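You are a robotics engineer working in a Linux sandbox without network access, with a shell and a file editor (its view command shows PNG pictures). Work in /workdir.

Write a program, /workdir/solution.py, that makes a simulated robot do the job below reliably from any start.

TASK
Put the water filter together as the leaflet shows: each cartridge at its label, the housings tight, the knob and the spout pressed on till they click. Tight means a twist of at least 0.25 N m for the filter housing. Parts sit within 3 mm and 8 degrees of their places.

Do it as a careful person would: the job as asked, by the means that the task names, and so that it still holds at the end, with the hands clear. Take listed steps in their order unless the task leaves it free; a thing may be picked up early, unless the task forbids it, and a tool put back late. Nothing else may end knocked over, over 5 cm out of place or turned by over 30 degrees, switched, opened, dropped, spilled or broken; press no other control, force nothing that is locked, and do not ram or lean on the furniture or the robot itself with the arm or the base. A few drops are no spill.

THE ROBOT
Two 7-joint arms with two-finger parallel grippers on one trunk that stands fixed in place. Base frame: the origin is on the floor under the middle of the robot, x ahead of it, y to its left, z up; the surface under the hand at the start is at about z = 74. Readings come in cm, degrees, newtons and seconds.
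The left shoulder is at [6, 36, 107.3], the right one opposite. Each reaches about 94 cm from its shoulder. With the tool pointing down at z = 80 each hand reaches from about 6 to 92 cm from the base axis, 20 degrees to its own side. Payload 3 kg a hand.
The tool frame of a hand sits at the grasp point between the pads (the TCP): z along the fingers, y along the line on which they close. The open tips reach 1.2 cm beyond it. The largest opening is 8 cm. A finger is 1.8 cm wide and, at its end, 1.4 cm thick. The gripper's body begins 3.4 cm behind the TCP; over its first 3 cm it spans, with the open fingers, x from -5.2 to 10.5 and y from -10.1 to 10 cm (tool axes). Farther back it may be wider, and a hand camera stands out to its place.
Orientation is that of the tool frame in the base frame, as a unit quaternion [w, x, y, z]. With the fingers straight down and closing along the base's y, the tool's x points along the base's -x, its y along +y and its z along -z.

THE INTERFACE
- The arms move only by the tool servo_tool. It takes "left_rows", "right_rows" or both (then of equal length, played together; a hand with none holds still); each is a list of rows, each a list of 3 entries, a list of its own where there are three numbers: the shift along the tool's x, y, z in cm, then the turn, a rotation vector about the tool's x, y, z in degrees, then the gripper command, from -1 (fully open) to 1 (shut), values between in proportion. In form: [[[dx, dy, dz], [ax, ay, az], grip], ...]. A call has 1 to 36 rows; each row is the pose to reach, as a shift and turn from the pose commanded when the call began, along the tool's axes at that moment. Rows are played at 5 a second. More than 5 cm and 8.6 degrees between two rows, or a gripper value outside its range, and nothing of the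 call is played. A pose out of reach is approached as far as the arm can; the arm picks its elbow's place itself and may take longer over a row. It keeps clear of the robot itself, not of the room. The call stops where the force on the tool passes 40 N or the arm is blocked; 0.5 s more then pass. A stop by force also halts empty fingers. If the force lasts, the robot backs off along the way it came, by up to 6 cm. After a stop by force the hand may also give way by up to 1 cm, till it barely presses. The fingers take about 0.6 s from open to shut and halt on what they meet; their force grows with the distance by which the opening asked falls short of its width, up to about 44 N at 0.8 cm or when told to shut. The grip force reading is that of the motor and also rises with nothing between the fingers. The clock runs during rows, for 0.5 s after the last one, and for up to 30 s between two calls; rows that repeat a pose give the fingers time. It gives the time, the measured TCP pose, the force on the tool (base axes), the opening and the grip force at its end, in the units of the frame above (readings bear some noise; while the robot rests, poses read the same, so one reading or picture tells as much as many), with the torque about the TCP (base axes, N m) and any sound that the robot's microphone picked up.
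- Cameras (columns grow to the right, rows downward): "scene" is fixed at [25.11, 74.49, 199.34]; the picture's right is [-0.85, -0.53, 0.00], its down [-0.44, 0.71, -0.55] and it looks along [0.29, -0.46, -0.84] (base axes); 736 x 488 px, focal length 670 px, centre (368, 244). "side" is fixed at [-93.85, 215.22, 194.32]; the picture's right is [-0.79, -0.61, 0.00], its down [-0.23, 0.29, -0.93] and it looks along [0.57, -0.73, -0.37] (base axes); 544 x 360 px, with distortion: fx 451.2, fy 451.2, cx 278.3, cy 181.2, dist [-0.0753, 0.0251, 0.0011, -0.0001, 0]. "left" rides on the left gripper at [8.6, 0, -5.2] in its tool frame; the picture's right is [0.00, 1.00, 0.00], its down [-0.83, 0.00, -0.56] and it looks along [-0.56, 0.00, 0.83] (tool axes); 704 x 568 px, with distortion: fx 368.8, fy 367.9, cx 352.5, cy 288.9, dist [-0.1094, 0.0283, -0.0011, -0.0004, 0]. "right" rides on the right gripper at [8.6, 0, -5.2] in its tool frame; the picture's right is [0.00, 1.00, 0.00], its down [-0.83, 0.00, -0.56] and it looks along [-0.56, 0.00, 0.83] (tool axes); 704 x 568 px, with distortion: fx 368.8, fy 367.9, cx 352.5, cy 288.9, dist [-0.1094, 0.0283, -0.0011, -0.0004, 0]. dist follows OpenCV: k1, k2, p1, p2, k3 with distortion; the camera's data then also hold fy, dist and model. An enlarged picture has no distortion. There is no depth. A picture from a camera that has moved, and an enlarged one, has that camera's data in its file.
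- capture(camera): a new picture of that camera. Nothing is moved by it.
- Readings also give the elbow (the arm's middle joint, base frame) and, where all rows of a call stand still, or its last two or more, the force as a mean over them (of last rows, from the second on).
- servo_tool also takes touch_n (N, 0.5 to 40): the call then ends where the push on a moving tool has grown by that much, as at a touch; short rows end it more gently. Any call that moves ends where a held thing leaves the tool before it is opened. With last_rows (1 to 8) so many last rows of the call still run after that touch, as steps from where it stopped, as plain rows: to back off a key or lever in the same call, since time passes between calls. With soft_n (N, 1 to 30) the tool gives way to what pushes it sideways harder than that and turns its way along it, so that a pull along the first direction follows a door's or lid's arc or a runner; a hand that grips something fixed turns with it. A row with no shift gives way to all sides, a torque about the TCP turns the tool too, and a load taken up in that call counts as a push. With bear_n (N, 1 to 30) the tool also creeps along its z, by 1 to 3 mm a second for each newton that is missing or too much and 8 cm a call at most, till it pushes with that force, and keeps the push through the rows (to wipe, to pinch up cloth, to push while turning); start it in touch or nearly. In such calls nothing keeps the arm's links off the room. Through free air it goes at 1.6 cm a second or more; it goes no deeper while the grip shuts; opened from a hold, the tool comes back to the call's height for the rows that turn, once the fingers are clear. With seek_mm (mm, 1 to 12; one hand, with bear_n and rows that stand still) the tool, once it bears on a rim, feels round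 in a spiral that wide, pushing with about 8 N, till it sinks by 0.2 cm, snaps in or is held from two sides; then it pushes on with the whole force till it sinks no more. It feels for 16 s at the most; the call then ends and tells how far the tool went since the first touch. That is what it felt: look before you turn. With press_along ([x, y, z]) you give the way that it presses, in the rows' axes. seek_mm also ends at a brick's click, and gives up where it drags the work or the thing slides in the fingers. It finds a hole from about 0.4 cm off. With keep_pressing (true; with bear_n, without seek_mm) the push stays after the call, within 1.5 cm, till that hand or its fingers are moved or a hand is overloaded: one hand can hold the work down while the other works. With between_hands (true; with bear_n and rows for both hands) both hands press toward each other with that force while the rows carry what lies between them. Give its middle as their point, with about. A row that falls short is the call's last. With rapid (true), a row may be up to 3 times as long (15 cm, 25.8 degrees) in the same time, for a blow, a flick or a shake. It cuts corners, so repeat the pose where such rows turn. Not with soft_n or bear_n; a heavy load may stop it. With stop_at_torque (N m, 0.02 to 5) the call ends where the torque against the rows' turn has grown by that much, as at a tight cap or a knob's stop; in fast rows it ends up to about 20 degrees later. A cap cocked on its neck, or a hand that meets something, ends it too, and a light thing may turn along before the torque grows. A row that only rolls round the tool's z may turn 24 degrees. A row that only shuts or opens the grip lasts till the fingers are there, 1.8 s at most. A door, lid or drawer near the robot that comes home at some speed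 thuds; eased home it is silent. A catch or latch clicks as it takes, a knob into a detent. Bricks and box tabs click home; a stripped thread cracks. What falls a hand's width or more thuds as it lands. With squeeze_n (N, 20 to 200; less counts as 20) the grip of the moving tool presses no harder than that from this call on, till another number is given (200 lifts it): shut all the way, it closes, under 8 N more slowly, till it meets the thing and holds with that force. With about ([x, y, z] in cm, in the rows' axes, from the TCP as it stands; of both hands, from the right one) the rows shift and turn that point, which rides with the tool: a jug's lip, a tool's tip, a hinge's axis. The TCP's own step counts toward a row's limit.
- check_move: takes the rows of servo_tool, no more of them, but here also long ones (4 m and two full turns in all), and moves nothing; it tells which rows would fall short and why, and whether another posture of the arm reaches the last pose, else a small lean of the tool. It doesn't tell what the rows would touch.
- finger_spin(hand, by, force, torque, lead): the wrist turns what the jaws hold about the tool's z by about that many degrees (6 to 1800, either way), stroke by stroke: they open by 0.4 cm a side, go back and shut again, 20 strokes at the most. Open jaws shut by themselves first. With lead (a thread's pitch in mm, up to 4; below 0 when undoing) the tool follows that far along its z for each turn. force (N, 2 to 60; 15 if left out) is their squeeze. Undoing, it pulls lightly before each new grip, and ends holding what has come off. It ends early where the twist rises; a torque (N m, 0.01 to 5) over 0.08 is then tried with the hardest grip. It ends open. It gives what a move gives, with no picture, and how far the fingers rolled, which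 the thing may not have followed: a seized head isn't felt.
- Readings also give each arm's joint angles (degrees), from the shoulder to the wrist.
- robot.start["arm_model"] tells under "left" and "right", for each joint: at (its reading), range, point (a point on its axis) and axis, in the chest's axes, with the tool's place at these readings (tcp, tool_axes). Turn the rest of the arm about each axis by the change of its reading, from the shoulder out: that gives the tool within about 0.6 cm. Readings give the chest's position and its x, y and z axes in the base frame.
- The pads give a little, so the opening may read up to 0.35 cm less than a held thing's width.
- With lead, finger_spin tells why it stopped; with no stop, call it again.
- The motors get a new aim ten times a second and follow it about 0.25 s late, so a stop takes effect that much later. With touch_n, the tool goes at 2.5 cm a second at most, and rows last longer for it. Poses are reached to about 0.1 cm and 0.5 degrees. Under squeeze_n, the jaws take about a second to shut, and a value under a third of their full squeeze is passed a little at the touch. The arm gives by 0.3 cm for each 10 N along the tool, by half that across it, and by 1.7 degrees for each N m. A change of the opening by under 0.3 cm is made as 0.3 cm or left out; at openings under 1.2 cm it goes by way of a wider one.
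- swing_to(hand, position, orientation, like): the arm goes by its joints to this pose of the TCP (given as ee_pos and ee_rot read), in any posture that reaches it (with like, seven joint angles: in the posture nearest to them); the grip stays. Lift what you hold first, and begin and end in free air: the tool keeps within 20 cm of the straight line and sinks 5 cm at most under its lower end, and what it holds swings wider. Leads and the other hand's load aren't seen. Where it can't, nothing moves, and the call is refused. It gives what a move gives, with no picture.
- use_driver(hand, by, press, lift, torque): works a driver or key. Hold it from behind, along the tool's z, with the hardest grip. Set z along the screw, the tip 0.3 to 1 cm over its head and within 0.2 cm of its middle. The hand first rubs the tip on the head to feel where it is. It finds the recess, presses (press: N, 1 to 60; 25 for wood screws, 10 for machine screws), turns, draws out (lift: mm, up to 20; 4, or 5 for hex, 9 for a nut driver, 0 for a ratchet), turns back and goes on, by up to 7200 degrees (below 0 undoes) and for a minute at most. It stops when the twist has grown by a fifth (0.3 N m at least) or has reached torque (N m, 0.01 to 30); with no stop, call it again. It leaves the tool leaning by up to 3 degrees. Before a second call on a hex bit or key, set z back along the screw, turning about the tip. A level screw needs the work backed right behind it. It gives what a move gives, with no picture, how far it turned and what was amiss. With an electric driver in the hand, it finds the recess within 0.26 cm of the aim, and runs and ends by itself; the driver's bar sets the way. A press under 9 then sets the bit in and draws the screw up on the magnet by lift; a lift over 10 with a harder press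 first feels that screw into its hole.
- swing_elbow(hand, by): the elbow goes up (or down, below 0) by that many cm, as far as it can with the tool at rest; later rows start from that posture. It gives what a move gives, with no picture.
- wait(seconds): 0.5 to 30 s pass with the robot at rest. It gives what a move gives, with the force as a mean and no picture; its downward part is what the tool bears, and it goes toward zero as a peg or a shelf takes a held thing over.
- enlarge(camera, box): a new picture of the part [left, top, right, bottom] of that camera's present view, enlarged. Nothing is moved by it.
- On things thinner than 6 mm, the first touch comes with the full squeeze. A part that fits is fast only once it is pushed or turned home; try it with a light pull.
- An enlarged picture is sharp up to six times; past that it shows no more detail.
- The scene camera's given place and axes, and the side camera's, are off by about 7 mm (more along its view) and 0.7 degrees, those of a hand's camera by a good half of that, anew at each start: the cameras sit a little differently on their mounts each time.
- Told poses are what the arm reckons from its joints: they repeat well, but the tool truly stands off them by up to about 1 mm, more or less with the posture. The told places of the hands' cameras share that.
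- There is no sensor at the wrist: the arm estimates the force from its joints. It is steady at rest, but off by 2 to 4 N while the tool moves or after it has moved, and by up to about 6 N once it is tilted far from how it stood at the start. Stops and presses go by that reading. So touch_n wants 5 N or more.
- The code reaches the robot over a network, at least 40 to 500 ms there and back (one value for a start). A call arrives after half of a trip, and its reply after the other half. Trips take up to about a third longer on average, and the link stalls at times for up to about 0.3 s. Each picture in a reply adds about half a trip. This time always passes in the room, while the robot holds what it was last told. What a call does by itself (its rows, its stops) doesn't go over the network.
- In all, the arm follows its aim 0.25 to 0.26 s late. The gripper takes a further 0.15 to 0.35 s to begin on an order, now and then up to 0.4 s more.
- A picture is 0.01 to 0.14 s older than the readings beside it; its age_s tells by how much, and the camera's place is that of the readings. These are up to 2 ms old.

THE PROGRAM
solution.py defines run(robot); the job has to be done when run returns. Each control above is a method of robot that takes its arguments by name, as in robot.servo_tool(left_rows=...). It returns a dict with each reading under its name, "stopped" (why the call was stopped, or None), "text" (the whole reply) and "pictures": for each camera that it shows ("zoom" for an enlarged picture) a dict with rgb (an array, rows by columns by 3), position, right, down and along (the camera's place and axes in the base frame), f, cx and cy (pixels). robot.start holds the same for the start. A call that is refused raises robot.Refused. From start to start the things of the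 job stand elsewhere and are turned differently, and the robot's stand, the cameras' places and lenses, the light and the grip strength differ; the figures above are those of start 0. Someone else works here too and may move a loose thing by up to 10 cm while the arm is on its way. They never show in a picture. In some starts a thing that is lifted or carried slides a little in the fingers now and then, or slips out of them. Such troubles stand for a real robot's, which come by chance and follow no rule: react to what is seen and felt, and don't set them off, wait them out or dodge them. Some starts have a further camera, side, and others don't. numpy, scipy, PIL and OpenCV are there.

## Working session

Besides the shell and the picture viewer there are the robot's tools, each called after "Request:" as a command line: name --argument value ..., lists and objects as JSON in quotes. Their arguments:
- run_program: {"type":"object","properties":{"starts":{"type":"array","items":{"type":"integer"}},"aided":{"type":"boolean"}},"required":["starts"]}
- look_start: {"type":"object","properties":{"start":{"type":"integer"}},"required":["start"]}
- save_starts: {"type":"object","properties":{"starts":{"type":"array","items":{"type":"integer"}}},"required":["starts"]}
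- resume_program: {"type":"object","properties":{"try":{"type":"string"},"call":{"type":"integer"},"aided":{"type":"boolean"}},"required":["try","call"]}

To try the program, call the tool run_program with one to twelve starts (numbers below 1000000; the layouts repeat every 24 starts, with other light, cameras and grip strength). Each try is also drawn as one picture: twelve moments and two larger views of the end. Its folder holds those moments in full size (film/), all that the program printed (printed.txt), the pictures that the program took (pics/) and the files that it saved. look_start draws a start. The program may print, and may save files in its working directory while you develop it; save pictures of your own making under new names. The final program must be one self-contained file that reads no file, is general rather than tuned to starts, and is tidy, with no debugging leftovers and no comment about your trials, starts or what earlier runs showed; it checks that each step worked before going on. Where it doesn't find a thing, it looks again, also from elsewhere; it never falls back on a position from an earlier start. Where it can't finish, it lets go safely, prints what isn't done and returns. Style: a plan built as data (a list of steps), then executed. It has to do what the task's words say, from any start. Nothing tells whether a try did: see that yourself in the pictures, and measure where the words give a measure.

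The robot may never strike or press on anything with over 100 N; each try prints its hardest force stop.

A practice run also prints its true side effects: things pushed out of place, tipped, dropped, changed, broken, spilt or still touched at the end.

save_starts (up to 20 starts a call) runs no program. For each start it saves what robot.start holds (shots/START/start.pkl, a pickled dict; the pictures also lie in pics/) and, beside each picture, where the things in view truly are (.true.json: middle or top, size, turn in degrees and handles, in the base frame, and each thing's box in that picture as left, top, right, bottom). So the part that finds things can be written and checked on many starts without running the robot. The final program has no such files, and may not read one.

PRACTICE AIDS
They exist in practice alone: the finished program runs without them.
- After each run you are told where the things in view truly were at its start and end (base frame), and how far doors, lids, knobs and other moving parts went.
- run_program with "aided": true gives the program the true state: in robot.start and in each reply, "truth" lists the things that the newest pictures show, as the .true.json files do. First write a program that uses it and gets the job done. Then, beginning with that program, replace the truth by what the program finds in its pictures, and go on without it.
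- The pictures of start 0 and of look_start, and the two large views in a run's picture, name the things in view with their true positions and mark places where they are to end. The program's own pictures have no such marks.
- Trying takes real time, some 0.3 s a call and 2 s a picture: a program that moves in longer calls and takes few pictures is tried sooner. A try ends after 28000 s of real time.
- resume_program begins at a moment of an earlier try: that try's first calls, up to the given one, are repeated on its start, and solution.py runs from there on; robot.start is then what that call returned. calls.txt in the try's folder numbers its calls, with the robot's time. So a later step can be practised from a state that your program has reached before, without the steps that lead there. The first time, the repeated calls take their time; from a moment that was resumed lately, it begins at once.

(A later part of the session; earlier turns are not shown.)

View /workdir/v/a.png

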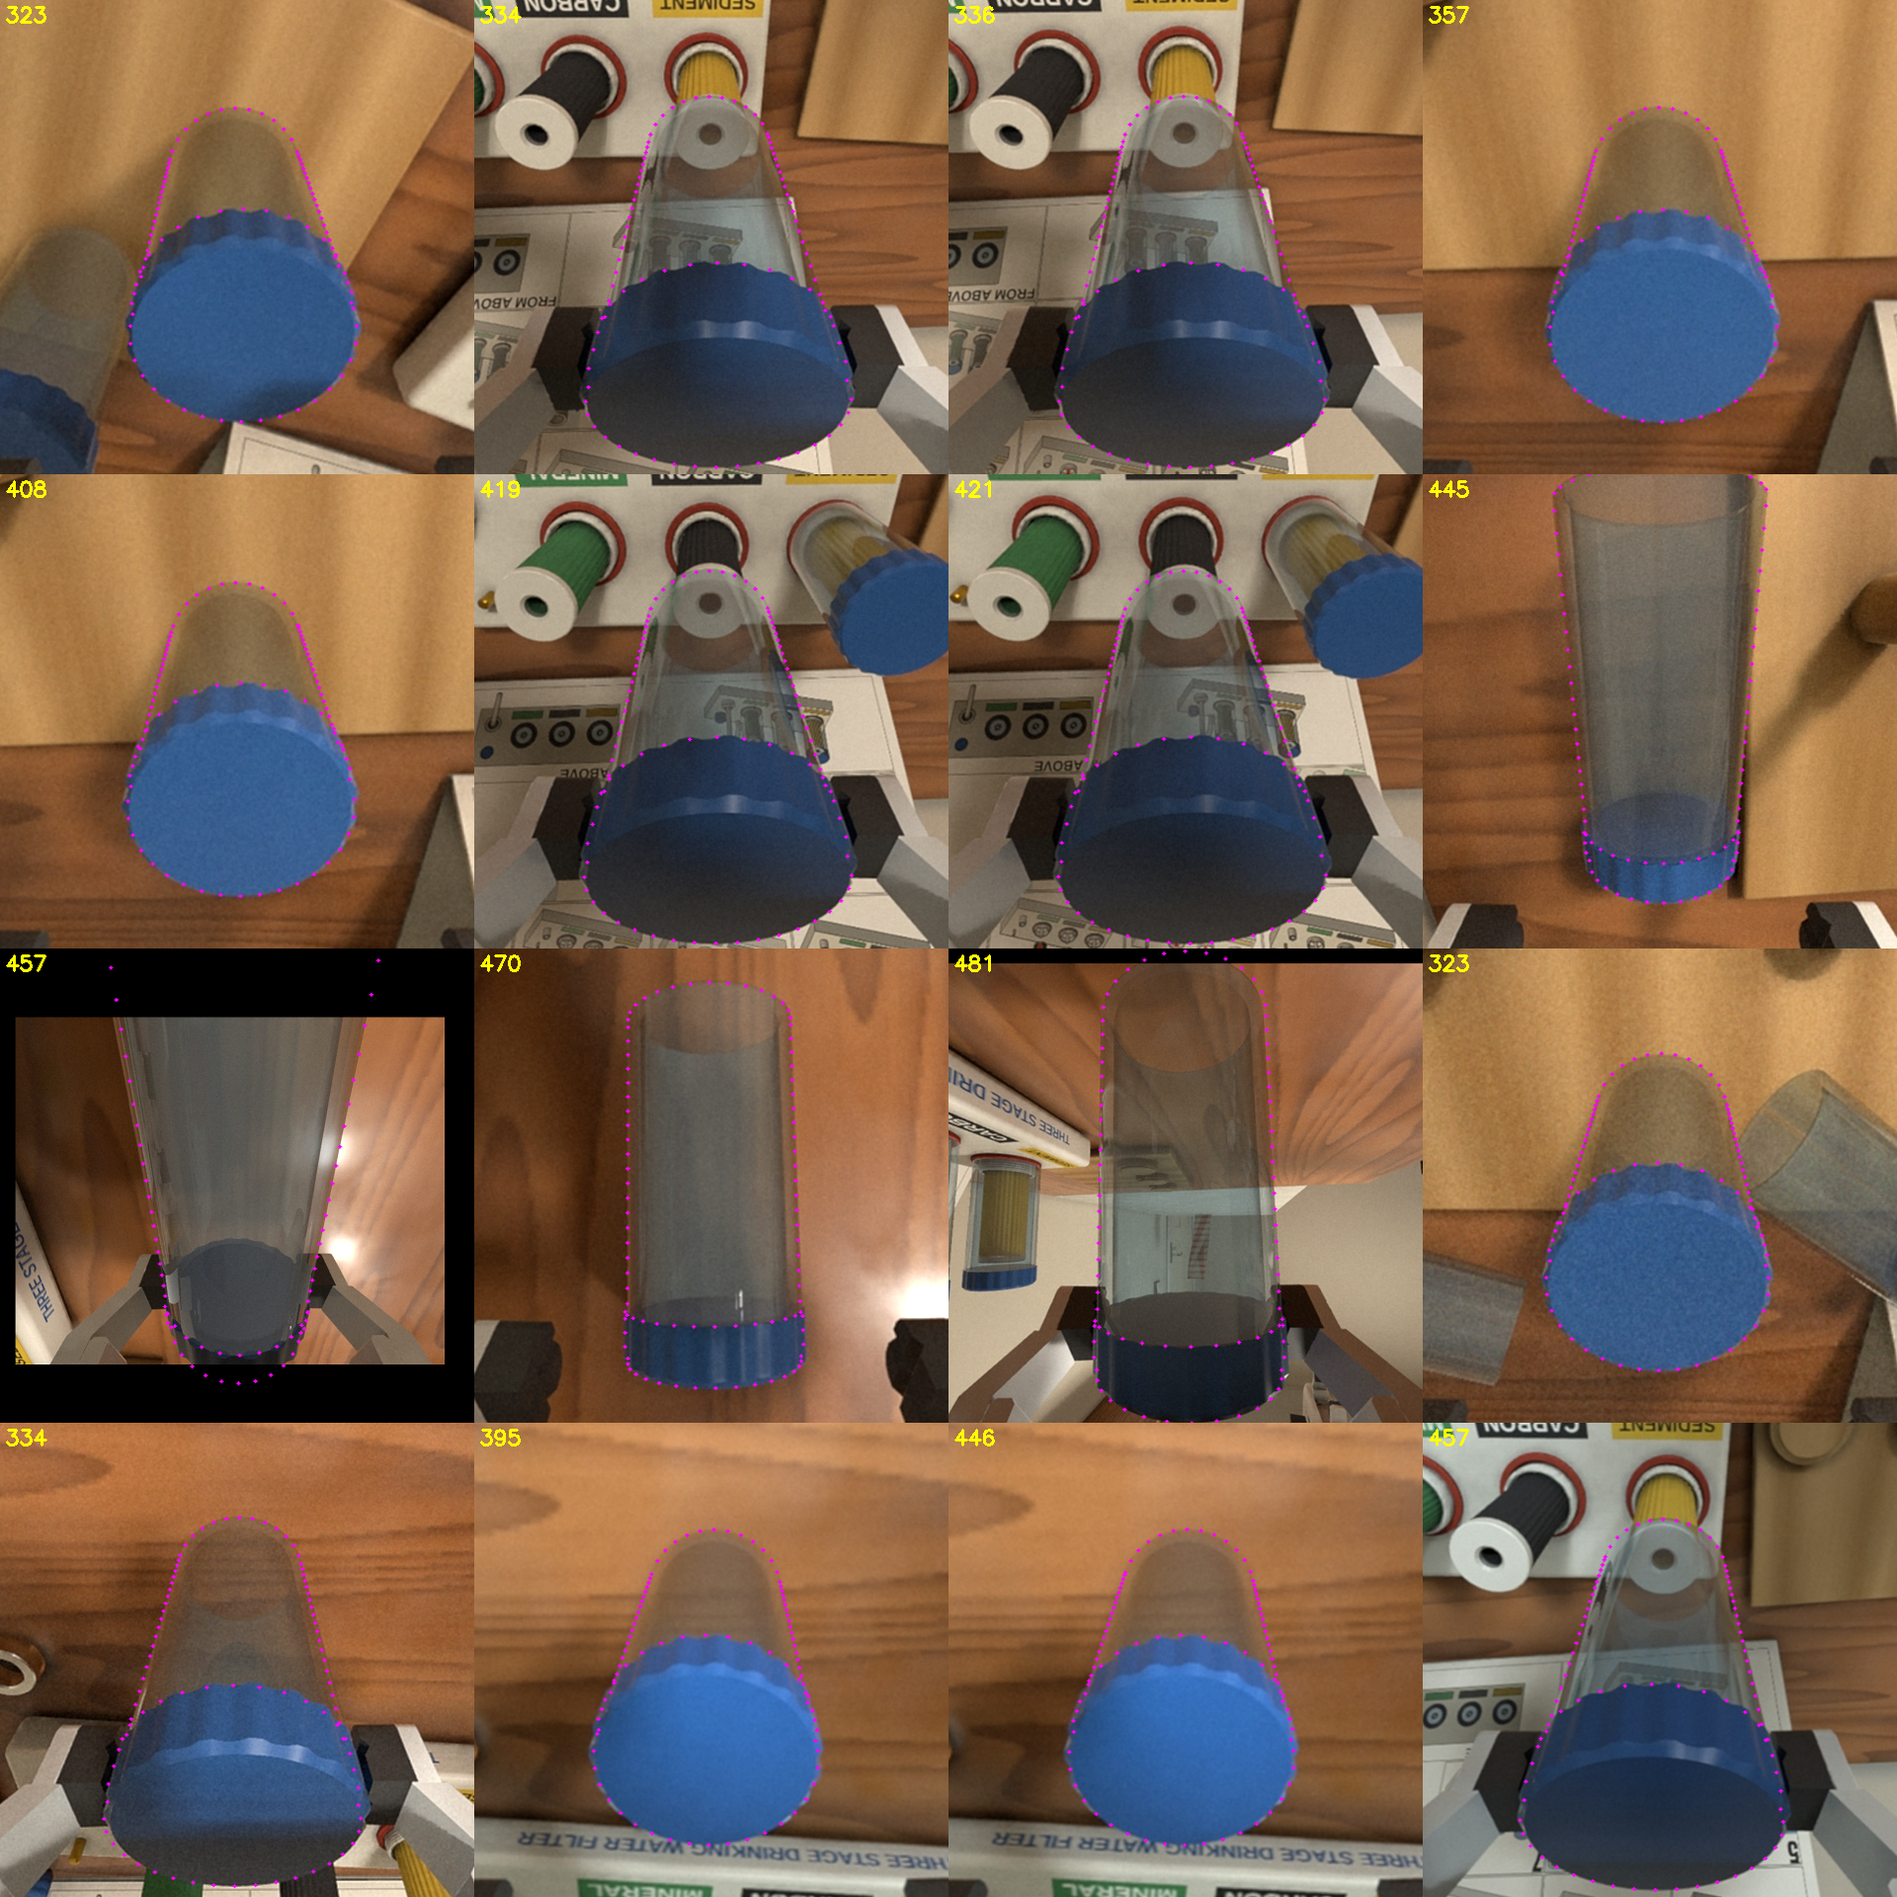

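```bash
cd /workdir; wc -l src/*.py dev/*.py
```

```text
   17 src/00_head.py
  127 src/10_geometry.py
  259 src/20_arm.py
  279 src/30_vision.py
   73 src/40_shapes.py
  202 src/50_parts.py
  134 src/60_scene.py
  132 src/70_planning.py
   92 src/80_fitting.py
  211 src/90_job.py
    7 dev/lax.py
   86 dev/log.py
   20 dev/t_block.py
 1639 total
```

```bash
cd /workdir; cat src/00_head.py src/10_geometry.py src/20_arm.py
```

```text
"""Puts the three-stage water filter together as its leaflet shows.

The hand cameras are calibrated on the base's labels, the table is surveyed, and the steps of
PLAN are carried out in order. Each part is found, stood upright if need be, fitted and looked
at again. Lengths are in cm, angles in degrees and forces in N, all in the robot's base frame.
"""
from copy import copy
from dataclasses import dataclass
from functools import cached_property
from itertools import islice, permutations, product
from typing import Callable, NamedTuple

import cv2
import numpy as np
from scipy.ndimage import gaussian_filter1d
from scipy.spatial.transform import Rotation


# ------------------------------------------------------------------------------------ geometry

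X, Y, Z = np.eye(3)
DOWN = np.diag([-1.0, 1.0, -1.0])


class Setback(Exception):
    """A step did not go as planned; it may work after a new look."""


def length(v):
    return np.linalg.norm(v, axis=-1)


def unit(v):
    return v / np.maximum(length(v), 1e-9)[..., None]


def turn(vector):
    """The rotation matrix of a rotation vector."""
    return Rotation.from_rotvec(vector, degrees=True).as_matrix()


def turn_vector(matrix):
    return Rotation.from_matrix(matrix).as_rotvec(degrees=True)


def angle_between(a, b):
    return np.degrees(np.arctan2(length(np.cross(a, b)), np.sum(a * b, axis=-1)))


def swing(a, b):
    """The shortest rotation that takes direction a to direction b."""
    return turn(unit(np.cross(a, b) + 1e-8 * X) * angle_between(a, b))


def heading(degrees):
    return np.array([np.cos(np.radians(degrees)), np.sin(np.radians(degrees)), 0.0])


def bearing(v):
    return np.degrees(np.arctan2(v[..., 1], v[..., 0]))


def wrap(degrees, middle=0.0):
    return (degrees - middle + 180) % 360 - 180 + middle


def lattice(*axes):
    return np.array(list(product(*axes)), float)


class Pose(NamedTuple):
    """A place p and axes R (its columns); both may be stacks."""
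    p: np.ndarray
    R: np.ndarray

    def place(self, local):
        return self.p + np.asarray(local, float) @ self.R.T

    def local(self, points):
        return (points - self.p) @ self.R

    def times(self, other):
        return Pose(self.place(other.p), self.R @ other.R)

    def inverse(self):
        return Pose(-self.p @ self.R, self.R.T)

    def shifted(self, shift):
        return Pose(self.p + shift, self.R)

    def nudged(self, change):
        """Shifted and turned along its own axes by six numbers."""
        return self.times(Pose(change[:3], turn(change[3:6])))


def level(x, y, z, yaw=0.0):
    return Pose(np.array([x, y, z], float), turn(yaw * Z))


def stack(poses):
    return Pose(np.array([pose.p for pose in poses]), np.array([pose.R for pose in poses]))


class Cylinder(NamedTuple):
    centre: np.ndarray
    axis: np.ndarray
    radius: float
    half: float

    def moved(self, pose):
        return Cylinder(pose.place(self.centre), pose.R @ self.axis, self.radius, self.half)

    def distance(self, points):
        offset = points - self.centre
        along = offset @ self.axis
        side = np.sqrt(np.maximum((offset ** 2).sum(-1) - along ** 2, 0)) - self.radius
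        end = np.abs(along) - self.half
        return np.hypot(np.maximum(side, 0), np.maximum(end, 0)) + np.minimum(np.maximum(side, end), 0)


class Box(NamedTuple):
    pose: Pose
    half: tuple

    def moved(self, pose):
        return Box(pose.times(self.pose), self.half)

    def distance(self, points):
        out = np.abs(self.pose.local(points)) - self.half
        return length(np.maximum(out, 0)) + np.minimum(out.max(-1), 0)


def block(low, high):
    low, high = np.array(low, float), np.array(high, float)
    return Box(level(*(low + high) / 2), (high - low) / 2)


def post(foot, radius, height):
    return Cylinder(np.array(foot, float) + height / 2 * Z, Z, radius, height / 2)


def rod(start, end, radius):
    return Cylinder((start + end) / 2, unit(end - start), radius, length(end - start) / 2)


# ---------------------------------------------------------------------------------------- arms

FULL_OPENING = 8.0
TIP = 1.2
CAMERA_PLACE = np.array([8.6, 0.0, -5.2])
CAMERA_LEAN = 34.2


def finger_balls(opening):
    """Both fingers as balls (x, y, z, radius) in the tool's axes; a radius includes its margin."""
    balls = []
    for z, x, side, share in product(np.linspace(TIP, -3.4, 7), (-0.9, 0, 0.9), (-1, 1), (0, 0.5, 1)):
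        thickness = np.interp(-z, (0.9, 2.5), (1.5, 2.7))
        balls.append((x, side * (opening / 2 + share * thickness), z, 0.08 if z > -1 else 0.25))
    return np.array(balls)


def body_balls():
    """The gripper's body, its camera and the wrist's last link."""
    across = np.linspace(-9.5, 9.5, 13)
    return np.vstack([
        lattice((-1.3, 0, 1.3), across, (-4.2,), (1.3,)),
        lattice((-1.2, 1.2), across * 0.93, (-6.2, -9.2), (2.1,)),
        lattice((-4.6,), (-1.2, 0, 1.2), (-4.7, -6.2, -7.6), (1.3,)),
        lattice((8.7, 10.1), (-0.7, 0.7), (-6.0, -7.4), (1.6,)),
        [(7, 0, -7.8, 1.6), (5, 0, -8.8, 1.6)],
        lattice((0,), (-6.5, 6.5), (-12.5,), (4.2,)),
        lattice((0,), (0,), (-13, -17, -21, -25), (5.5,)),
    ])


BODY_BALLS = body_balls()


def twist_of(R):
    """The tool's turn about the vertical, counted from fingers down with the camera behind."""
    quaternion = Rotation.from_matrix(R @ DOWN).as_quat()
    return np.degrees(2 * np.arctan2(quaternion[..., 2], quaternion[..., 3]))


def tool_axes(twist, pitch=0.0):
    """Fingers down, turned by twist, their tips swung away from the camera's side by pitch."""
    return turn(twist * Z) @ turn(-pitch * Y) @ DOWN


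def viewpoint(target, distance, twist, slant):
    """The tool's pose from which its camera sees target, slanted from the vertical along twist."""
    R = tool_axes(twist, slant - CAMERA_LEAN)
    return Pose(target - R @ (CAMERA_PLACE + distance * turn(-CAMERA_LEAN * Y) @ Z), R)


class Chain:
    """An arm's kinematics, for many poses at once."""

    def __init__(self, start, name):
        model = start["arm_model"][name]
        chest = Pose(np.array(start["chest position"]), np.array(start["chest axes"]).T)
        self.at = np.array(model["at"])
        self.low, self.high = np.array(model["range"]).T
        self.points = chest.place(model["point"])
        self.axes = unit(np.array(model["axis"]) @ chest.R.T)
        self.tool = chest.times(Pose(np.array(model["tcp"]), np.array(model["tool_axes"]).T))

    def forward(self, angles):
        """The joints' places and axes and the tool's pose."""
        R, shift = np.tile(np.eye(3), (len(angles), 1, 1)), np.zeros((len(angles), 3))
        points, axes = [], []
        for point, axis, change in zip(self.points, self.axes, (angles - self.at).T):
            points.append(R @ point + shift)
            axes.append(R @ axis)
            R = R @ turn(np.outer(change, axis))
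            shift = points[-1] - R @ point
        return np.stack(points, 1), np.stack(axes, 1), Pose(R @ self.tool.p + shift, R @ self.tool.R)

    def twist(self, pose):
        """The pose's twist, on the side of the full turn that the last joint can reach."""
        return wrap(twist_of(pose.R), bearing(pose.p - self.points[0]) + 45)

    def solve(self, poses):
        """For a stack of poses: the joints' places and axes, elbow up, and the room left in the joints."""
        facing = bearing(poses.p - self.points[0])
        angles = np.tile([0.0, 25, 0, 110, 0, 45, 0], (len(facing), 1))
        angles[:, 0], angles[:, 6] = facing, facing - self.twist(poses)
        weights = np.array([1, 1, 0.15, 1, 1, 1, 1])
        for _ in range(16):
            points, axes, tool = self.forward(angles)
            error = np.hstack([(poses.p - tool.p) / 30, np.radians(turn_vector(poses.R @ tool.R.transpose(0, 2, 1)))])
            columns = np.concatenate([np.cross(axes, tool.p[:, None] - points) / 30, axes], 2) * weights[:, None]
            normal = columns.transpose(0, 2, 1) @ columns + 1e-3 * np.eye(6)
            change = np.degrees((columns @ np.linalg.solve(normal, error[..., None]))[..., 0]) * weights
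            change *= np.minimum(1, 25 / (np.abs(change).max(1, keepdims=True) + 1e-9))
            angles = np.clip(angles + change, self.low, self.high)
        room = np.minimum(angles - self.low, self.high - angles)
        room[:, 3] = angles[:, 3] - 38
        return points, axes, np.where(length(error) < 0.01, room.min(1), -1.0)


def link_balls(points, axes):
    """Forearm and wrist as balls in the base frame: their centres (poses x balls x 3) and radii."""
    elbow, wrist, across = points[:, 3], points[:, 5], axes[:, 5]
    centres = [wrist + share * (elbow - wrist) for share in (0, 0.2, 0.4, 0.6, 0.8, 1)]
    centres += [wrist + side * 6.5 * across + share * (elbow - wrist) for side in (-1, 1) for share in (0, 0.2)]
    return np.stack(centres, 1), np.array([6.5, 6.5, 7, 7.5, 7.5, 8, 6, 5.5, 6, 5.5])


def clearances(centres, radii, solids):
    """The gap between each set of balls and each solid (sets x solids), counted up to a few cm."""
    middle = centres.mean(1)
    extent = (length(centres - middle[:, None]) + radii).max(1)
    gaps = np.full((len(centres), len(solids)), 5.0)
    for k, solid in enumerate(solids):
        near = solid.distance(middle) < extent + 3
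        if near.any():
            gaps[near, k] = (solid.distance(centres[near]) - radii).min(1)
    return gaps


def carried(poses, balls):
    """Balls that ride with the tool, at each of its poses."""
    return poses.p[:, None] + balls[:, :3] @ poses.R.transpose(0, 2, 1), balls[:, 3]


def way_up(R):
    """The way up that keeps a thing midway between the fingers."""
    return unit(Z - R[..., 2:, 1] * R[..., 1])


class Arm:
    """One arm: its readings, its moves and its camera."""

    def __init__(self, robot, name):
        self.robot, self.name = robot, name
        self.side = 1 if name == "left" else -1
        self.chain = Chain(robot.start, name)
        self.reply = robot.start
        self.opening = FULL_OPENING
        self.held = None
        self.mount = np.zeros(6)
        self.white = None

    def read(self, what):
        return self.reply[f"{self.name}_{what}"]

    @property
    def pose(self):
        w, x, y, z = self.read("ee_rot")
        return Pose(np.array(self.read("ee_pos")), Rotation.from_quat([x, y, z, w]).as_matrix())

    @property
    def width(self):
        return self.read("gripper_width")

    def rows(self, poses):
        here, grip = self.pose, float(np.clip(1 - self.opening / 4, -1, 1))
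        return {f"{self.name}_rows": [[here.local(pose.p).tolist(), turn_vector(here.R.T @ pose.R).tolist(), grip]
                                      for pose in poses]}

    def play(self, poses, **options):
        """Plays poses as rows; tells whether the last one was reached without a stop."""
        for first in range(0, len(poses), 36):
            self.reply = self.robot.servo_tool(**self.rows(poses[first:first + 36]), **options)
            if self.reply["stopped"] or "out of reach" in self.reply["text"]:
                return False
        return True

    def between(self, start, goal, step, sweep):
        """Poses from start to goal; twist and lean change evenly, the way the wrist can go."""
        twists = [self.chain.twist(pose) for pose in (start, goal)]
        if length(turn_vector(start.R.T @ goal.R)) < 20:
            twists[1] = wrap(twists[1], twists[0])
        leans = [turn_vector(pose.R @ tool_axes(twist).T) for pose, twist in zip((start, goal), twists)]
        turning = np.hypot(twists[1] - twists[0], 1.2 * length(leans[1] - leans[0]))
        count = int(np.ceil(max(length(goal.p - start.p) / step, turning / sweep, 1)))
        return [Pose(start.p + share * (goal.p - start.p),
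                     turn(leans[0] + share * (leans[1] - leans[0])) @ tool_axes(np.interp(share, (0, 1), twists)))
                for share in np.arange(1, count + 1) / count]

    def along(self, way, step, sweep):
        return [pose for start, goal in zip(way, way[1:]) for pose in self.between(start, goal, step, sweep)]

    def line(self, goal, step=2.0, **options):
        return self.play(self.between(self.pose, goal, step, 6) + [goal], **options)

    def settle(self, goal):
        """Takes out what is left between the tool and its goal."""
        for _ in range(3):
            if length(self.pose.p - goal.p) > 0.035 or length(turn_vector(goal.R.T @ self.pose.R)) > 0.3:
                self.line(goal)

    def grip(self, opening, **options):
        self.opening = opening
        self.play([self.pose], **options)

    def look(self):
        height, width = self.robot.start["pictures"][self.name]["rgb"].shape[:2]
        return View(self.robot.enlarge(camera=self.name, box=[0, 0, width, height])["pictures"]["zoom"], self)

    def pause(self, seconds=0.5):
        self.reply = self.robot.wait(seconds=seconds)

    def reaches(self, way):
        """Asks the robot whether it can follow these poses from where it stands."""
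        poses = self.along([self.pose] + way, 25, 30)
        return len(poses) <= 36 and "hand would fall short" not in self.robot.check_move(**self.rows(poses))["text"]

    def gaps(self, poses, solids, opening):
        """For a stack of poses: the gaps of the fingers and of the rest, and the joints' room."""
        points, axes, room = self.chain.solve(poses)
        fingers = clearances(*carried(poses, finger_balls(opening)), solids)
        rest = np.minimum(clearances(*carried(poses, BODY_BALLS), solids), clearances(*link_balls(points, axes), solids))
        return fingers, rest, room

    def strain(self, poses, solids, opening, rises=(0,)):
        """How awkward each of a stack of poses is, and the way up from it; infinite for what can't be done."""
        cost = (angle_between(poses.R[:, :, 2], -Z) / 45) ** 2
        for rise in rises:
            live = np.flatnonzero(cost < np.inf)
            if len(live):
                some = Pose(poses.p[live] + rise * way_up(poses.R[live]), poses.R[live])
                fingers, rest, room = self.gaps(some, solids, opening)
                tight = 2 * ramp(fingers, 0.7, 0) ** 2 + 3 * ramp(rest, 2.5, 0) ** 2
                cost[live] += np.where((np.minimum(fingers, rest).min(1) < 0) | (room < 4), np.inf,
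                                       (tight.sum(1) + 4 * ramp(room, 30, 4) ** 2) / len(rises))
        return cost

    def route(self, start, goal, solids):
        """The lowest free way up, across and down, if need be by way of a place nearer the robot."""
        def slack(poses):
            poses = stack(poses)
            fingers, rest, room = self.gaps(poses, solids, max(self.width, self.opening))
            load = clearances(*carried(poses, self.held.balls), solids) if self.held else fingers
            return np.where(room < 0, -9, np.minimum(np.minimum(fingers, load) - 1.2, rest - 0.7).min(1))

        allowed = np.minimum(slack([start, goal]) - 0.25, 0)
        if allowed[1] < -8:
            return None
        floor = min(start.p[2], goal.p[2])
        for detour, rise in product((None, 0.75, 0.55), (0, 3, 6, 10, 14, 19, 25, 32)):
            over = [Pose(np.append(pose.p[:2], max(pose.p[2], floor + rise)), pose.R) for pose in (start, goal)]
            middle = []
            if detour:
                hub = (over[0].p + over[1].p) / 2 * (1, 0.7, 1)
                hub[0] = max(detour * hub[0], 42)
                middle = [Pose(hub, start.R), Pose(hub, goal.R)]
            legs = [[start, over[0]], [over[0], *middle, over[1]], [over[1], goal]]
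            limits = (allowed[0] if allowed[0] > -8 else -99, 0, allowed[1])
            if all(slack(self.along(legs[k], 2.0, 8)).min() >= limits[k] for k in (1, 0, 2)):
                return [over[0], *middle, over[1], goal]
        return None

    def travel(self, goal, solids, step=4.0):
        """Goes to goal through free air."""
        way = self.route(self.pose, goal, solids)
        if way is None or not self.reaches(way):
            raise Setback(f"the {self.name} hand has no free way to {goal.p.round()}")
        if not self.play(self.along([self.pose] + way, step, 7.5) + [goal]):
            raise Setback(f"the {self.name} hand was stopped on its way: {self.reply['stopped']}")
```

```bash
cd /workdir; cat src/30_vision.py src/40_shapes.py
```

```text
# -------------------------------------------------------------------------------------- vision

TO_TONES = np.float32([[1, 0, 0], [-1, -1, 1], [0, 1, 0]])
FIXED = 1e-3
MOUNT_SPREAD = (0.3, 0.3, 0.6, 0.3, 0.3, 0.3)


BLUE, GREEN, YELLOW, RED, BLACK, WHITE, GLASS, PALE, WOOD, PINE, TINTED, NOT_PINE = range(12)


def ramp(value, zero, one):
    return np.clip((value - zero) / (one - zero), 0, 1)


def colour_shares(tones):
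    """How far tones are each of the colours above, from 0 to 1."""
    red, blue, light = np.moveaxis(tones, -1, 0)
    wood = ramp(red - blue, 0.25, 0.55)
    is_blue = ramp(blue - red, 0.05, 0.35) * ramp(blue, -0.05, 0.1)
    green = ramp(-red, 0.12, 0.3) * ramp(-blue, 0.05, 0.2)
    yellow = ramp(-blue - 1.5 * red, 0.15, 0.4) * ramp(-blue, 0.45, 0.65)
    pale = (1 - wood) * (1 - is_blue) * (1 - green)
    white = pale * ramp(red - blue, 0.35, 0.2) * ramp(light, -1.1, -0.6)
    glass = ramp(red - blue, 0.55, 0.35) * (1 - green) * ramp(-light, 0.2, 0.5)
    pine = wood * ramp(-red - blue, 0.01, 0.08) * ramp(red / (0.01 + abs(blue)), 0.9, 0.75) * (1 - yellow)
    is_red = ramp(red + blue, 0.17, 0.35) * ramp(red, 0.3, 0.5)
    return is_blue, green, yellow, is_red, pale * ramp(-light, 1.0, 1.4), white, glass, pale, wood, pine, 1 - white, 1 - pine


class View:
    """One undistorted picture of a hand's camera.

    Its tones are log red over green, log blue over green and log green, against the white of
    the camera's first picture.
    """

    def __init__(self, picture, arm):
        left, _, right = np.linalg.svd(np.array([picture["right"], picture["down"], picture["along"]]).T)
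        self.told, self.arm = Pose(np.array(picture["position"]), left @ right), arm
        self.focal, self.middle = picture["f"], np.array([picture["cx"], picture["cy"]]) - 0.5
        self.rgb = cv2.GaussianBlur(picture["rgb"].astype(np.float32), (0, 0), 0.6) + 5
        self.size = np.array(self.rgb.shape[1::-1])
        self.update()
        if arm.white is None:
            logs = np.log(self.rgb).reshape(-1, 3)
            arm.white = np.median(logs[np.argsort(logs[:, 2])[int(0.96 * len(logs)):int(0.99 * len(logs))]], 0)
        self.open = np.ones(self.rgb.shape[:2], np.uint8)
        fingers = finger_balls(arm.width)[:, :3] * (1.25, 1, 1)
        for side, (low, high) in product((-1, 1), ((-1.2, 2), (-4, -1))):
            piece = fingers[(side * fingers[:, 1] > 0) & (low < fingers[:, 2]) & (fingers[:, 2] < high)]
            self.cover(arm.pose.place(piece), 0.2)
        self.cover(arm.pose.place(lattice((-2, 2.2), (-10, 10), (-3.4,))), 0.1)

    def update(self):
        self.pose = self.told.nudged(self.arm.mount)

    def project(self, points):
        local = self.pose.local(points)
        return local[..., :2] * (self.focal / np.maximum(local[..., 2:], 0.5)) + self.middle

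    def cover(self, points, margin):
        """Sets aside the pixels in and round the outline of these points."""
        if len(points):
            hull = cv2.convexHull(np.clip(self.project(points), -2e4, 2e4).astype(np.int32))
            scale = self.focal / length(points - self.pose.p).mean()
            cv2.fillConvexPoly(self.open, hull, 0)
            cv2.polylines(self.open, [hull], True, 0, max(1, int(2 * margin * scale)))

    def without(self, bodies):
        """The same picture with these sets of points set aside."""
        view = copy(self)
        view.shares, view.open = self.shares, self.open.copy()
        for points in bodies:
            if (self.pose.local(points)[:, 2] > 1).all():
                view.cover(points, 0.15)
        return view

    def shows(self, pixels):
        index = np.clip(pixels + 0.5, 0, self.size - 1).astype(int)
        return (np.abs(pixels - self.size / 2) < self.size / 2 - 4).all(-1) & (self.open[index[..., 1], index[..., 0]] > 0)

    def colours(self, pixels):
        flat = pixels.reshape(-1, 2).astype(np.float32)
        grid = np.resize(flat, (len(flat) // 512 + 1, 512, 2))
        colours = cv2.remap(self.rgb, grid, None, cv2.INTER_LINEAR, borderMode=cv2.BORDER_REPLICATE)
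        return colours.reshape(-1, 3)[:len(flat)].reshape(*pixels.shape[:-1], 3)

    def tones(self, points):
        """The tones at these points, and which of them are in sight."""
        pixels = self.project(points)
        return (np.log(self.colours(pixels)) - self.arm.white) @ TO_TONES, self.shows(pixels)

    @cached_property
    def shares(self):
        tones = (np.log(self.rgb) - self.arm.white) @ TO_TONES
        return np.stack([(255 * share).astype(np.uint8) for share in colour_shares(tones)], -1)

    def shades(self, points, colours):
        """How far these points show the colours asked for, and which of them are in sight."""
        pixels = self.project(points)
        index = np.clip(pixels + 0.5, 0, self.size - 1).astype(int)
        return self.shares[index[..., 1], index[..., 0], colours] / 255, self.shows(pixels)

    def edges(self, points, tangents, reach):
        """The nearest strong edge across each outline point, averaged along its tangent's length.

        Gives its offset in cm, the direction of that offset, and its strength (0 for none).
        """
        sight = points - self.pose.p
        across = unit(np.cross(sight, tangents))
        pixels = self.project(points)
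        scale = self.project(points + 0.01 * across) - pixels
        run = self.project(points + tangents) - pixels
        normal = unit(np.stack([-run[:, 1], run[:, 0]], 1))
        scale = (scale * normal).sum(1) / 0.01
        span = max(reach * np.abs(scale).mean(), 1.5)
        blur = max(span / 5, 0.7, self.focal / 900)
        steps = np.arange(-24, 25) * (span + 2 * blur) / 24
        line = pixels[:, None] + normal[:, None] * steps[:, None]
        colours = self.colours(line + np.linspace(-1, 1, 5)[:, None, None, None] * run[:, None]).mean(0)
        tones = colours / colours.mean(1, keepdims=True) @ TO_TONES * (1, 1, 0.45)
        pitch = steps[1] - steps[0]
        slope = length(gaussian_filter1d(tones, blur / pitch, axis=1, order=1, mode="nearest")) * blur / pitch * 2.5
        peaks = (slope[:, 1:-1] > slope[:, :-2]) & (slope[:, 1:-1] >= slope[:, 2:]) & (np.abs(steps[1:-1]) <= span)
        best = (slope[:, 1:-1] * peaks * np.exp(-0.5 * (steps[1:-1] / span) ** 2)).argmax(1) + 1
        before, top, after = (slope[np.arange(len(best)), best + k] for k in (-1, 0, 1))
        offset = steps[best] + pitch * np.clip(0.5 * (before - after) / np.minimum(before - 2 * top + after, -1e-9), -1, 1)
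        return offset / scale, across, top * peaks.any(1)


def unhidden(points, eye, solids):
    """Which points have a free line of sight to the eye."""
    ray = points[:, None] + unit(eye - points)[:, None] * np.geomspace(0.3, 16, 16)[:, None]
    free = np.ones(len(points), bool)
    for solid in solids:
        if len(points) and solid.distance(ray[0, 8]) < 22:
            free &= solid.distance(ray).min(1) > 0
    return free


def fit_outline(pose, outline, views, spread, reaches, solids=(), axes=None, calibrate=False):
    """Moves a pose till the outline lies on the pictures' edges.

    outline(eye) gives points and tangents in the pose's axes; spread tells how far the pose may
    be off along and about them, or other axes. With calibrate, the camera's mount is corrected
    as well. Gives the pose and the share of the outline in sight that lies on edges.
    """
    hub = Pose(pose.p, pose.R if axes is None else axes)
    inner = hub.inverse().times(pose)
    spread = np.concatenate([spread, MOUNT_SPREAD if calibrate else []])
    change, share = np.zeros(len(spread)), 0.0
    if calibrate:
        change[6:] = views[0].arm.mount
    for reach in reaches:
        now, rows, offsets, weights, noises = hub.nudged(change).times(inner), [], [], [], []
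        for view in views:
            points, tangents = outline(now.local(view.pose.p))
            points, tangents = now.place(points), tangents @ now.R.T
            keep = view.shows(view.project(points)) & unhidden(points, view.pose.p, solids)
            if keep.sum() < 4:
                continue
            points = points[keep]
            offset, across, strength = view.edges(points, tangents[keep], reach)
            row = [across @ hub.R, np.radians(np.cross(points - now.p, across)) @ hub.R]
            if calibrate:
                row += [-across @ view.pose.R, -np.radians(np.cross(points - view.pose.p, across)) @ view.pose.R]
            rows.append(np.hstack(row))
            offsets.append(offset)
            weights.append(ramp(strength, 0.03, 0.15))
            noises.append(np.hypot(max(reach / 4, 0.03), 0.4 * length(points - view.pose.p) / view.focal))
        if not rows:
            return now, 0.0
        rows, offsets, weights, noises = (np.concatenate(each) for each in (rows, offsets, weights, noises))
        step = np.zeros(len(spread))
        for _ in range(6):
            misfit = (offsets - rows @ step) / noises
            trust = weights / (1 + misfit ** 2) ** 1.5 / noises ** 2 / 3
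            step = np.linalg.solve(rows.T @ (rows * trust[:, None]) + np.diag(spread ** -2.0),
                                   rows.T @ (trust * offsets) - change / spread ** 2)
        change += step
        share = (weights * (np.abs(misfit) < 2)).sum() / (len(weights) + 8)
        if calibrate:
            views[0].arm.mount = change[6:].copy()
            for view in views:
                view.update()
    return hub.nudged(change).times(inner), share


def join(pieces):
    return tuple(np.concatenate(each) for each in zip(*pieces))


def segment(start, end, count):
    start, end = np.array(start, float), np.array(end, float)
    return start + np.outer((np.arange(count) + 0.5) / count, end - start), np.tile((end - start) / count, (count, 1))


def spokes(count):
    angles = np.arange(count) * 2 * np.pi / count
    return np.stack([np.cos(angles), np.sin(angles), 0 * angles], 1)


def rim(eye, centre, radius, half=0, count=32):
    """A level circle: all of it, its half that faces the eye (1) or the other half (-1)."""
    out = spokes(count)
    points = centre + radius * out
    keep = half * (out * unit(eye - points)).sum(1) >= 0
    return points[keep], 0.08 * radius * np.cross(Z, out)[keep]


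def flanks(eye, centre, radius, low, high, count):
    """The two straight edges of an upright cylinder's outline."""
    toward = (eye - centre) * (1, 1, 0)
    if length(toward) < radius + 1.5:
        return np.zeros((0, 3)), np.zeros((0, 3))
    apart = np.degrees(np.arccos(radius / length(toward)))
    feet = [centre + radius * heading(bearing(toward) + side * apart) for side in (-1, 1)]
    return join([segment(foot + low * Z, foot + high * Z, count) for foot in feet])


class Skin(NamedTuple):
    """Points on and round a thing, with the way each faces, the colour it shows and its weight."""
    points: np.ndarray
    normals: np.ndarray
    colours: np.ndarray
    weights: np.ndarray


def patch(points, normals, colour, weight):
    points = np.array(points, float).reshape(-1, 3)
    return points, np.broadcast_to(normals, points.shape), np.full(len(points), colour), np.full(len(points), weight / len(points))


def band(radius, heights, colour, weight):
    return patch([radius * spokes(12) + z * Z for z in heights], np.tile(spokes(12), (len(heights), 1)), colour, weight)


def face(z, radii, colour, weight):
    return patch([radius * spokes(12) + z * Z for radius in radii], np.sign(z) * Z, colour, weight)


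def skin_of(*patches):
    return Skin(*join(patches))


def likeness(poses, skin, views):
    """For a stack of poses: the share of the skin that shows its colours, and in how many views it is seen."""
    axes = poses.R.transpose(0, 2, 1)
    points, normals = poses.p[:, None] + skin.points @ axes, skin.normals @ axes
    total, looks = np.zeros((2, len(points)))
    for view in views:
        facing = np.maximum((normals @ unit(view.pose.p - poses.p)[..., None])[..., 0], 0) * skin.weights
        facing /= facing.sum(1, keepdims=True) + 1e-9
        shares, seen = view.shades(points, skin.colours)
        total += (facing * seen * shares).sum(1)
        looks += (facing * seen).sum(1)
    return total / (looks + 0.15), looks


def climb(pose, rate, spread, rounds=9):
    """The pose near this one that rate(poses) puts highest, by ever narrower sampling; and its rating."""
    draws = np.random.default_rng(0).normal(size=(rounds, 60, 6)) * spread
    for narrowing, changes in zip(np.geomspace(1, 0.15, rounds), draws):
        changes = narrowing * changes
        ratings = rate(Pose(pose.place(changes[:, :3]), pose.R @ turn(changes[:, 3:])))
        pose = pose.nudged(changes[np.argsort(ratings)[-7:]].mean(0))
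    return pose, rate(stack([pose]))[0]


def spot(skin, views, places, yaws):
    """The level pose, near one of these places and yaws, at which a skin matches best; and its likeness."""
    def rate(poses):
        return likeness(poses, skin, views)[0]

    ratings = np.array([rate(Pose(places, turn(yaw * Z)[None])) for yaw in yaws])
    spread = (1, 1, 0, 0, 0, 3 if len(yaws) > 1 else 0)
    return max((climb(level(*places[ratings[k].argmax()], yaws[k]), rate, spread) for k in np.argsort(ratings.max(1))[-3:]),
               key=lambda found: found[1])


# ---------------------------------------------------------------------------- what stands about

TABLE = 74.0
BOARD_TOP = TABLE + 1.2
PEG_SHOULDER = TABLE + 2.1
BASE_TOP = TABLE + 3.5

# The base's axes: x along it toward the spout's end, y away from the labels, z from its top.
NECKS = [np.array([x, 0.0, 0.0]) for x in (-12.0, -3.5, 5.0)]
LABELS = [neck - 4.7 * Y for neck in NECKS]
STEM = np.array([12.5, 3.6, 0.0])
SOCKET = np.array([12.5, -2.8, 0.0])
HOLDER = np.array([7.5, -2.2, 0.0])
SLOPE = np.array([0.0, 9.6, 26.5])


@dataclass(eq=False)
class Shape:
    """How a thing looks and what room it takes, in its own axes."""
    name: str
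    skin: Skin
    outline: Callable
    solids: list


def frame(half_x, half_y, step=2.5):
    """Points along the sides of a level rectangle."""
    xs, ys = (np.linspace(-half, half, int(2 * half / step) + 2) for half in (half_x, half_y))
    return np.vstack([lattice(xs, (-half_y, half_y), (0,)), lattice((-half_x, half_x), ys[1:-1], (0,))])


def rectangle(middle, half_x, half_y, step):
    corners = np.array([(-1, -1, 0), (1, -1, 0), (1, 1, 0), (-1, 1, 0)]) * (half_x, half_y, 0) + middle
    return join([segment(corners[k - 1], corners[k], round(2 * (half_y, half_x)[k % 2] / step) + 2) for k in range(4)])


def board(name, solids):
    skin = skin_of(patch([frame(11.2, 9.2), frame(11.2, 9.2) * 0.8], Z, PINE, 1), patch(frame(13, 11), Z, NOT_PINE, 0.6))
    return Shape(name, skin, lambda eye: rectangle(0, 12, 10, 1), [block((-12, -10, -1.2), (12, 10, 0)), *solids])


ROOM = Shape(
    "room",
    skin_of(*[patch(np.vstack([lattice(np.arange(-55, -3, 3), side * np.array([0.7, 2]), (0,)),
                               lattice(side * np.array([-0.7, -2]), np.r_[3:30:2, 92:115:2], (0,))]), Z, colour, 1)
              for side, colour in ((1, WOOD), (-1, PALE))]),
    None,
    [block((-82, -9, -50), (9, 200, 0)), block((0, -9, -50), (50, 200, 200)), block((-150, -50, -50), (9, 0, 200))])

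LEAFLET = Shape(
    "leaflet",
    skin_of(patch([x * X + 0.04 * SLOPE for x in np.linspace(-20.3, 20.3, 15)], Z, WHITE, 1),
            patch(lattice(np.linspace(-20, 20, 15), (-0.8, -2), (0,)), Z, WOOD, 0.7),
            *[patch([side * x * X + share * SLOPE for side in (-1, 1) for share in np.arange(0.03, 0.4, 0.05)], Z, colour, 0.6)
              for x, colour in ((19, WHITE), (20.5, WHITE), (22, TINTED))]),
    lambda eye: join([segment(-21 * X, 21 * X, 40), *[segment(x * X, x * X + SLOPE, 20) for x in (-21, 21)]]),
    [block((-21, 0, 0), (21, length(SLOPE), 0)).moved(Pose(foot * Y, swing(Y, SLOPE * (1, side, 1))))
     for foot, side in ((0, 1), (2 * SLOPE[1], -1))] + [block((-21, 4.8, 0), (21, 14.4, 13))])

BASE = Shape(
    "base",
    skin_of(patch(frame(15.3, 5.9), Z, WHITE, 1), patch(frame(17, 7.5), Z, TINTED, 0.6),
            patch(lattice(np.linspace(-14, 9, 12), (-3.3,), (0,)), Z, WHITE, 0.3),
            patch([label + (x, y, 0) for label in LABELS for x in (-3.1, 0, 3.1) for y in (-0.6, 0.6)], Z, TINTED, 0.5),
            patch(frame(19, 10) - 3.5 * Z, Z, WOOD, 0.5)),
    lambda eye: join([rectangle(label, 3.5, 0.89, 0.55) for label in LABELS]),
    [block((-16, -6.5, -3.5), (16, 6.5, 0)), post(STEM, 0.4, 1.6), post(SOCKET, 1.08, 2.2),
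     *[post(neck, radius, height) for neck in NECKS for radius, height in ((2.33, 1.3), (0.5, 2.8))]])

SEAL_BOARD = board("seal board", [post((x, -5, 0), 2.72, 0.9) for x in (-8.5, 0, 8.5)])
SPOUT_BOARD = board("spout board", [post(HOLDER, 1.1, 3.5)])
```

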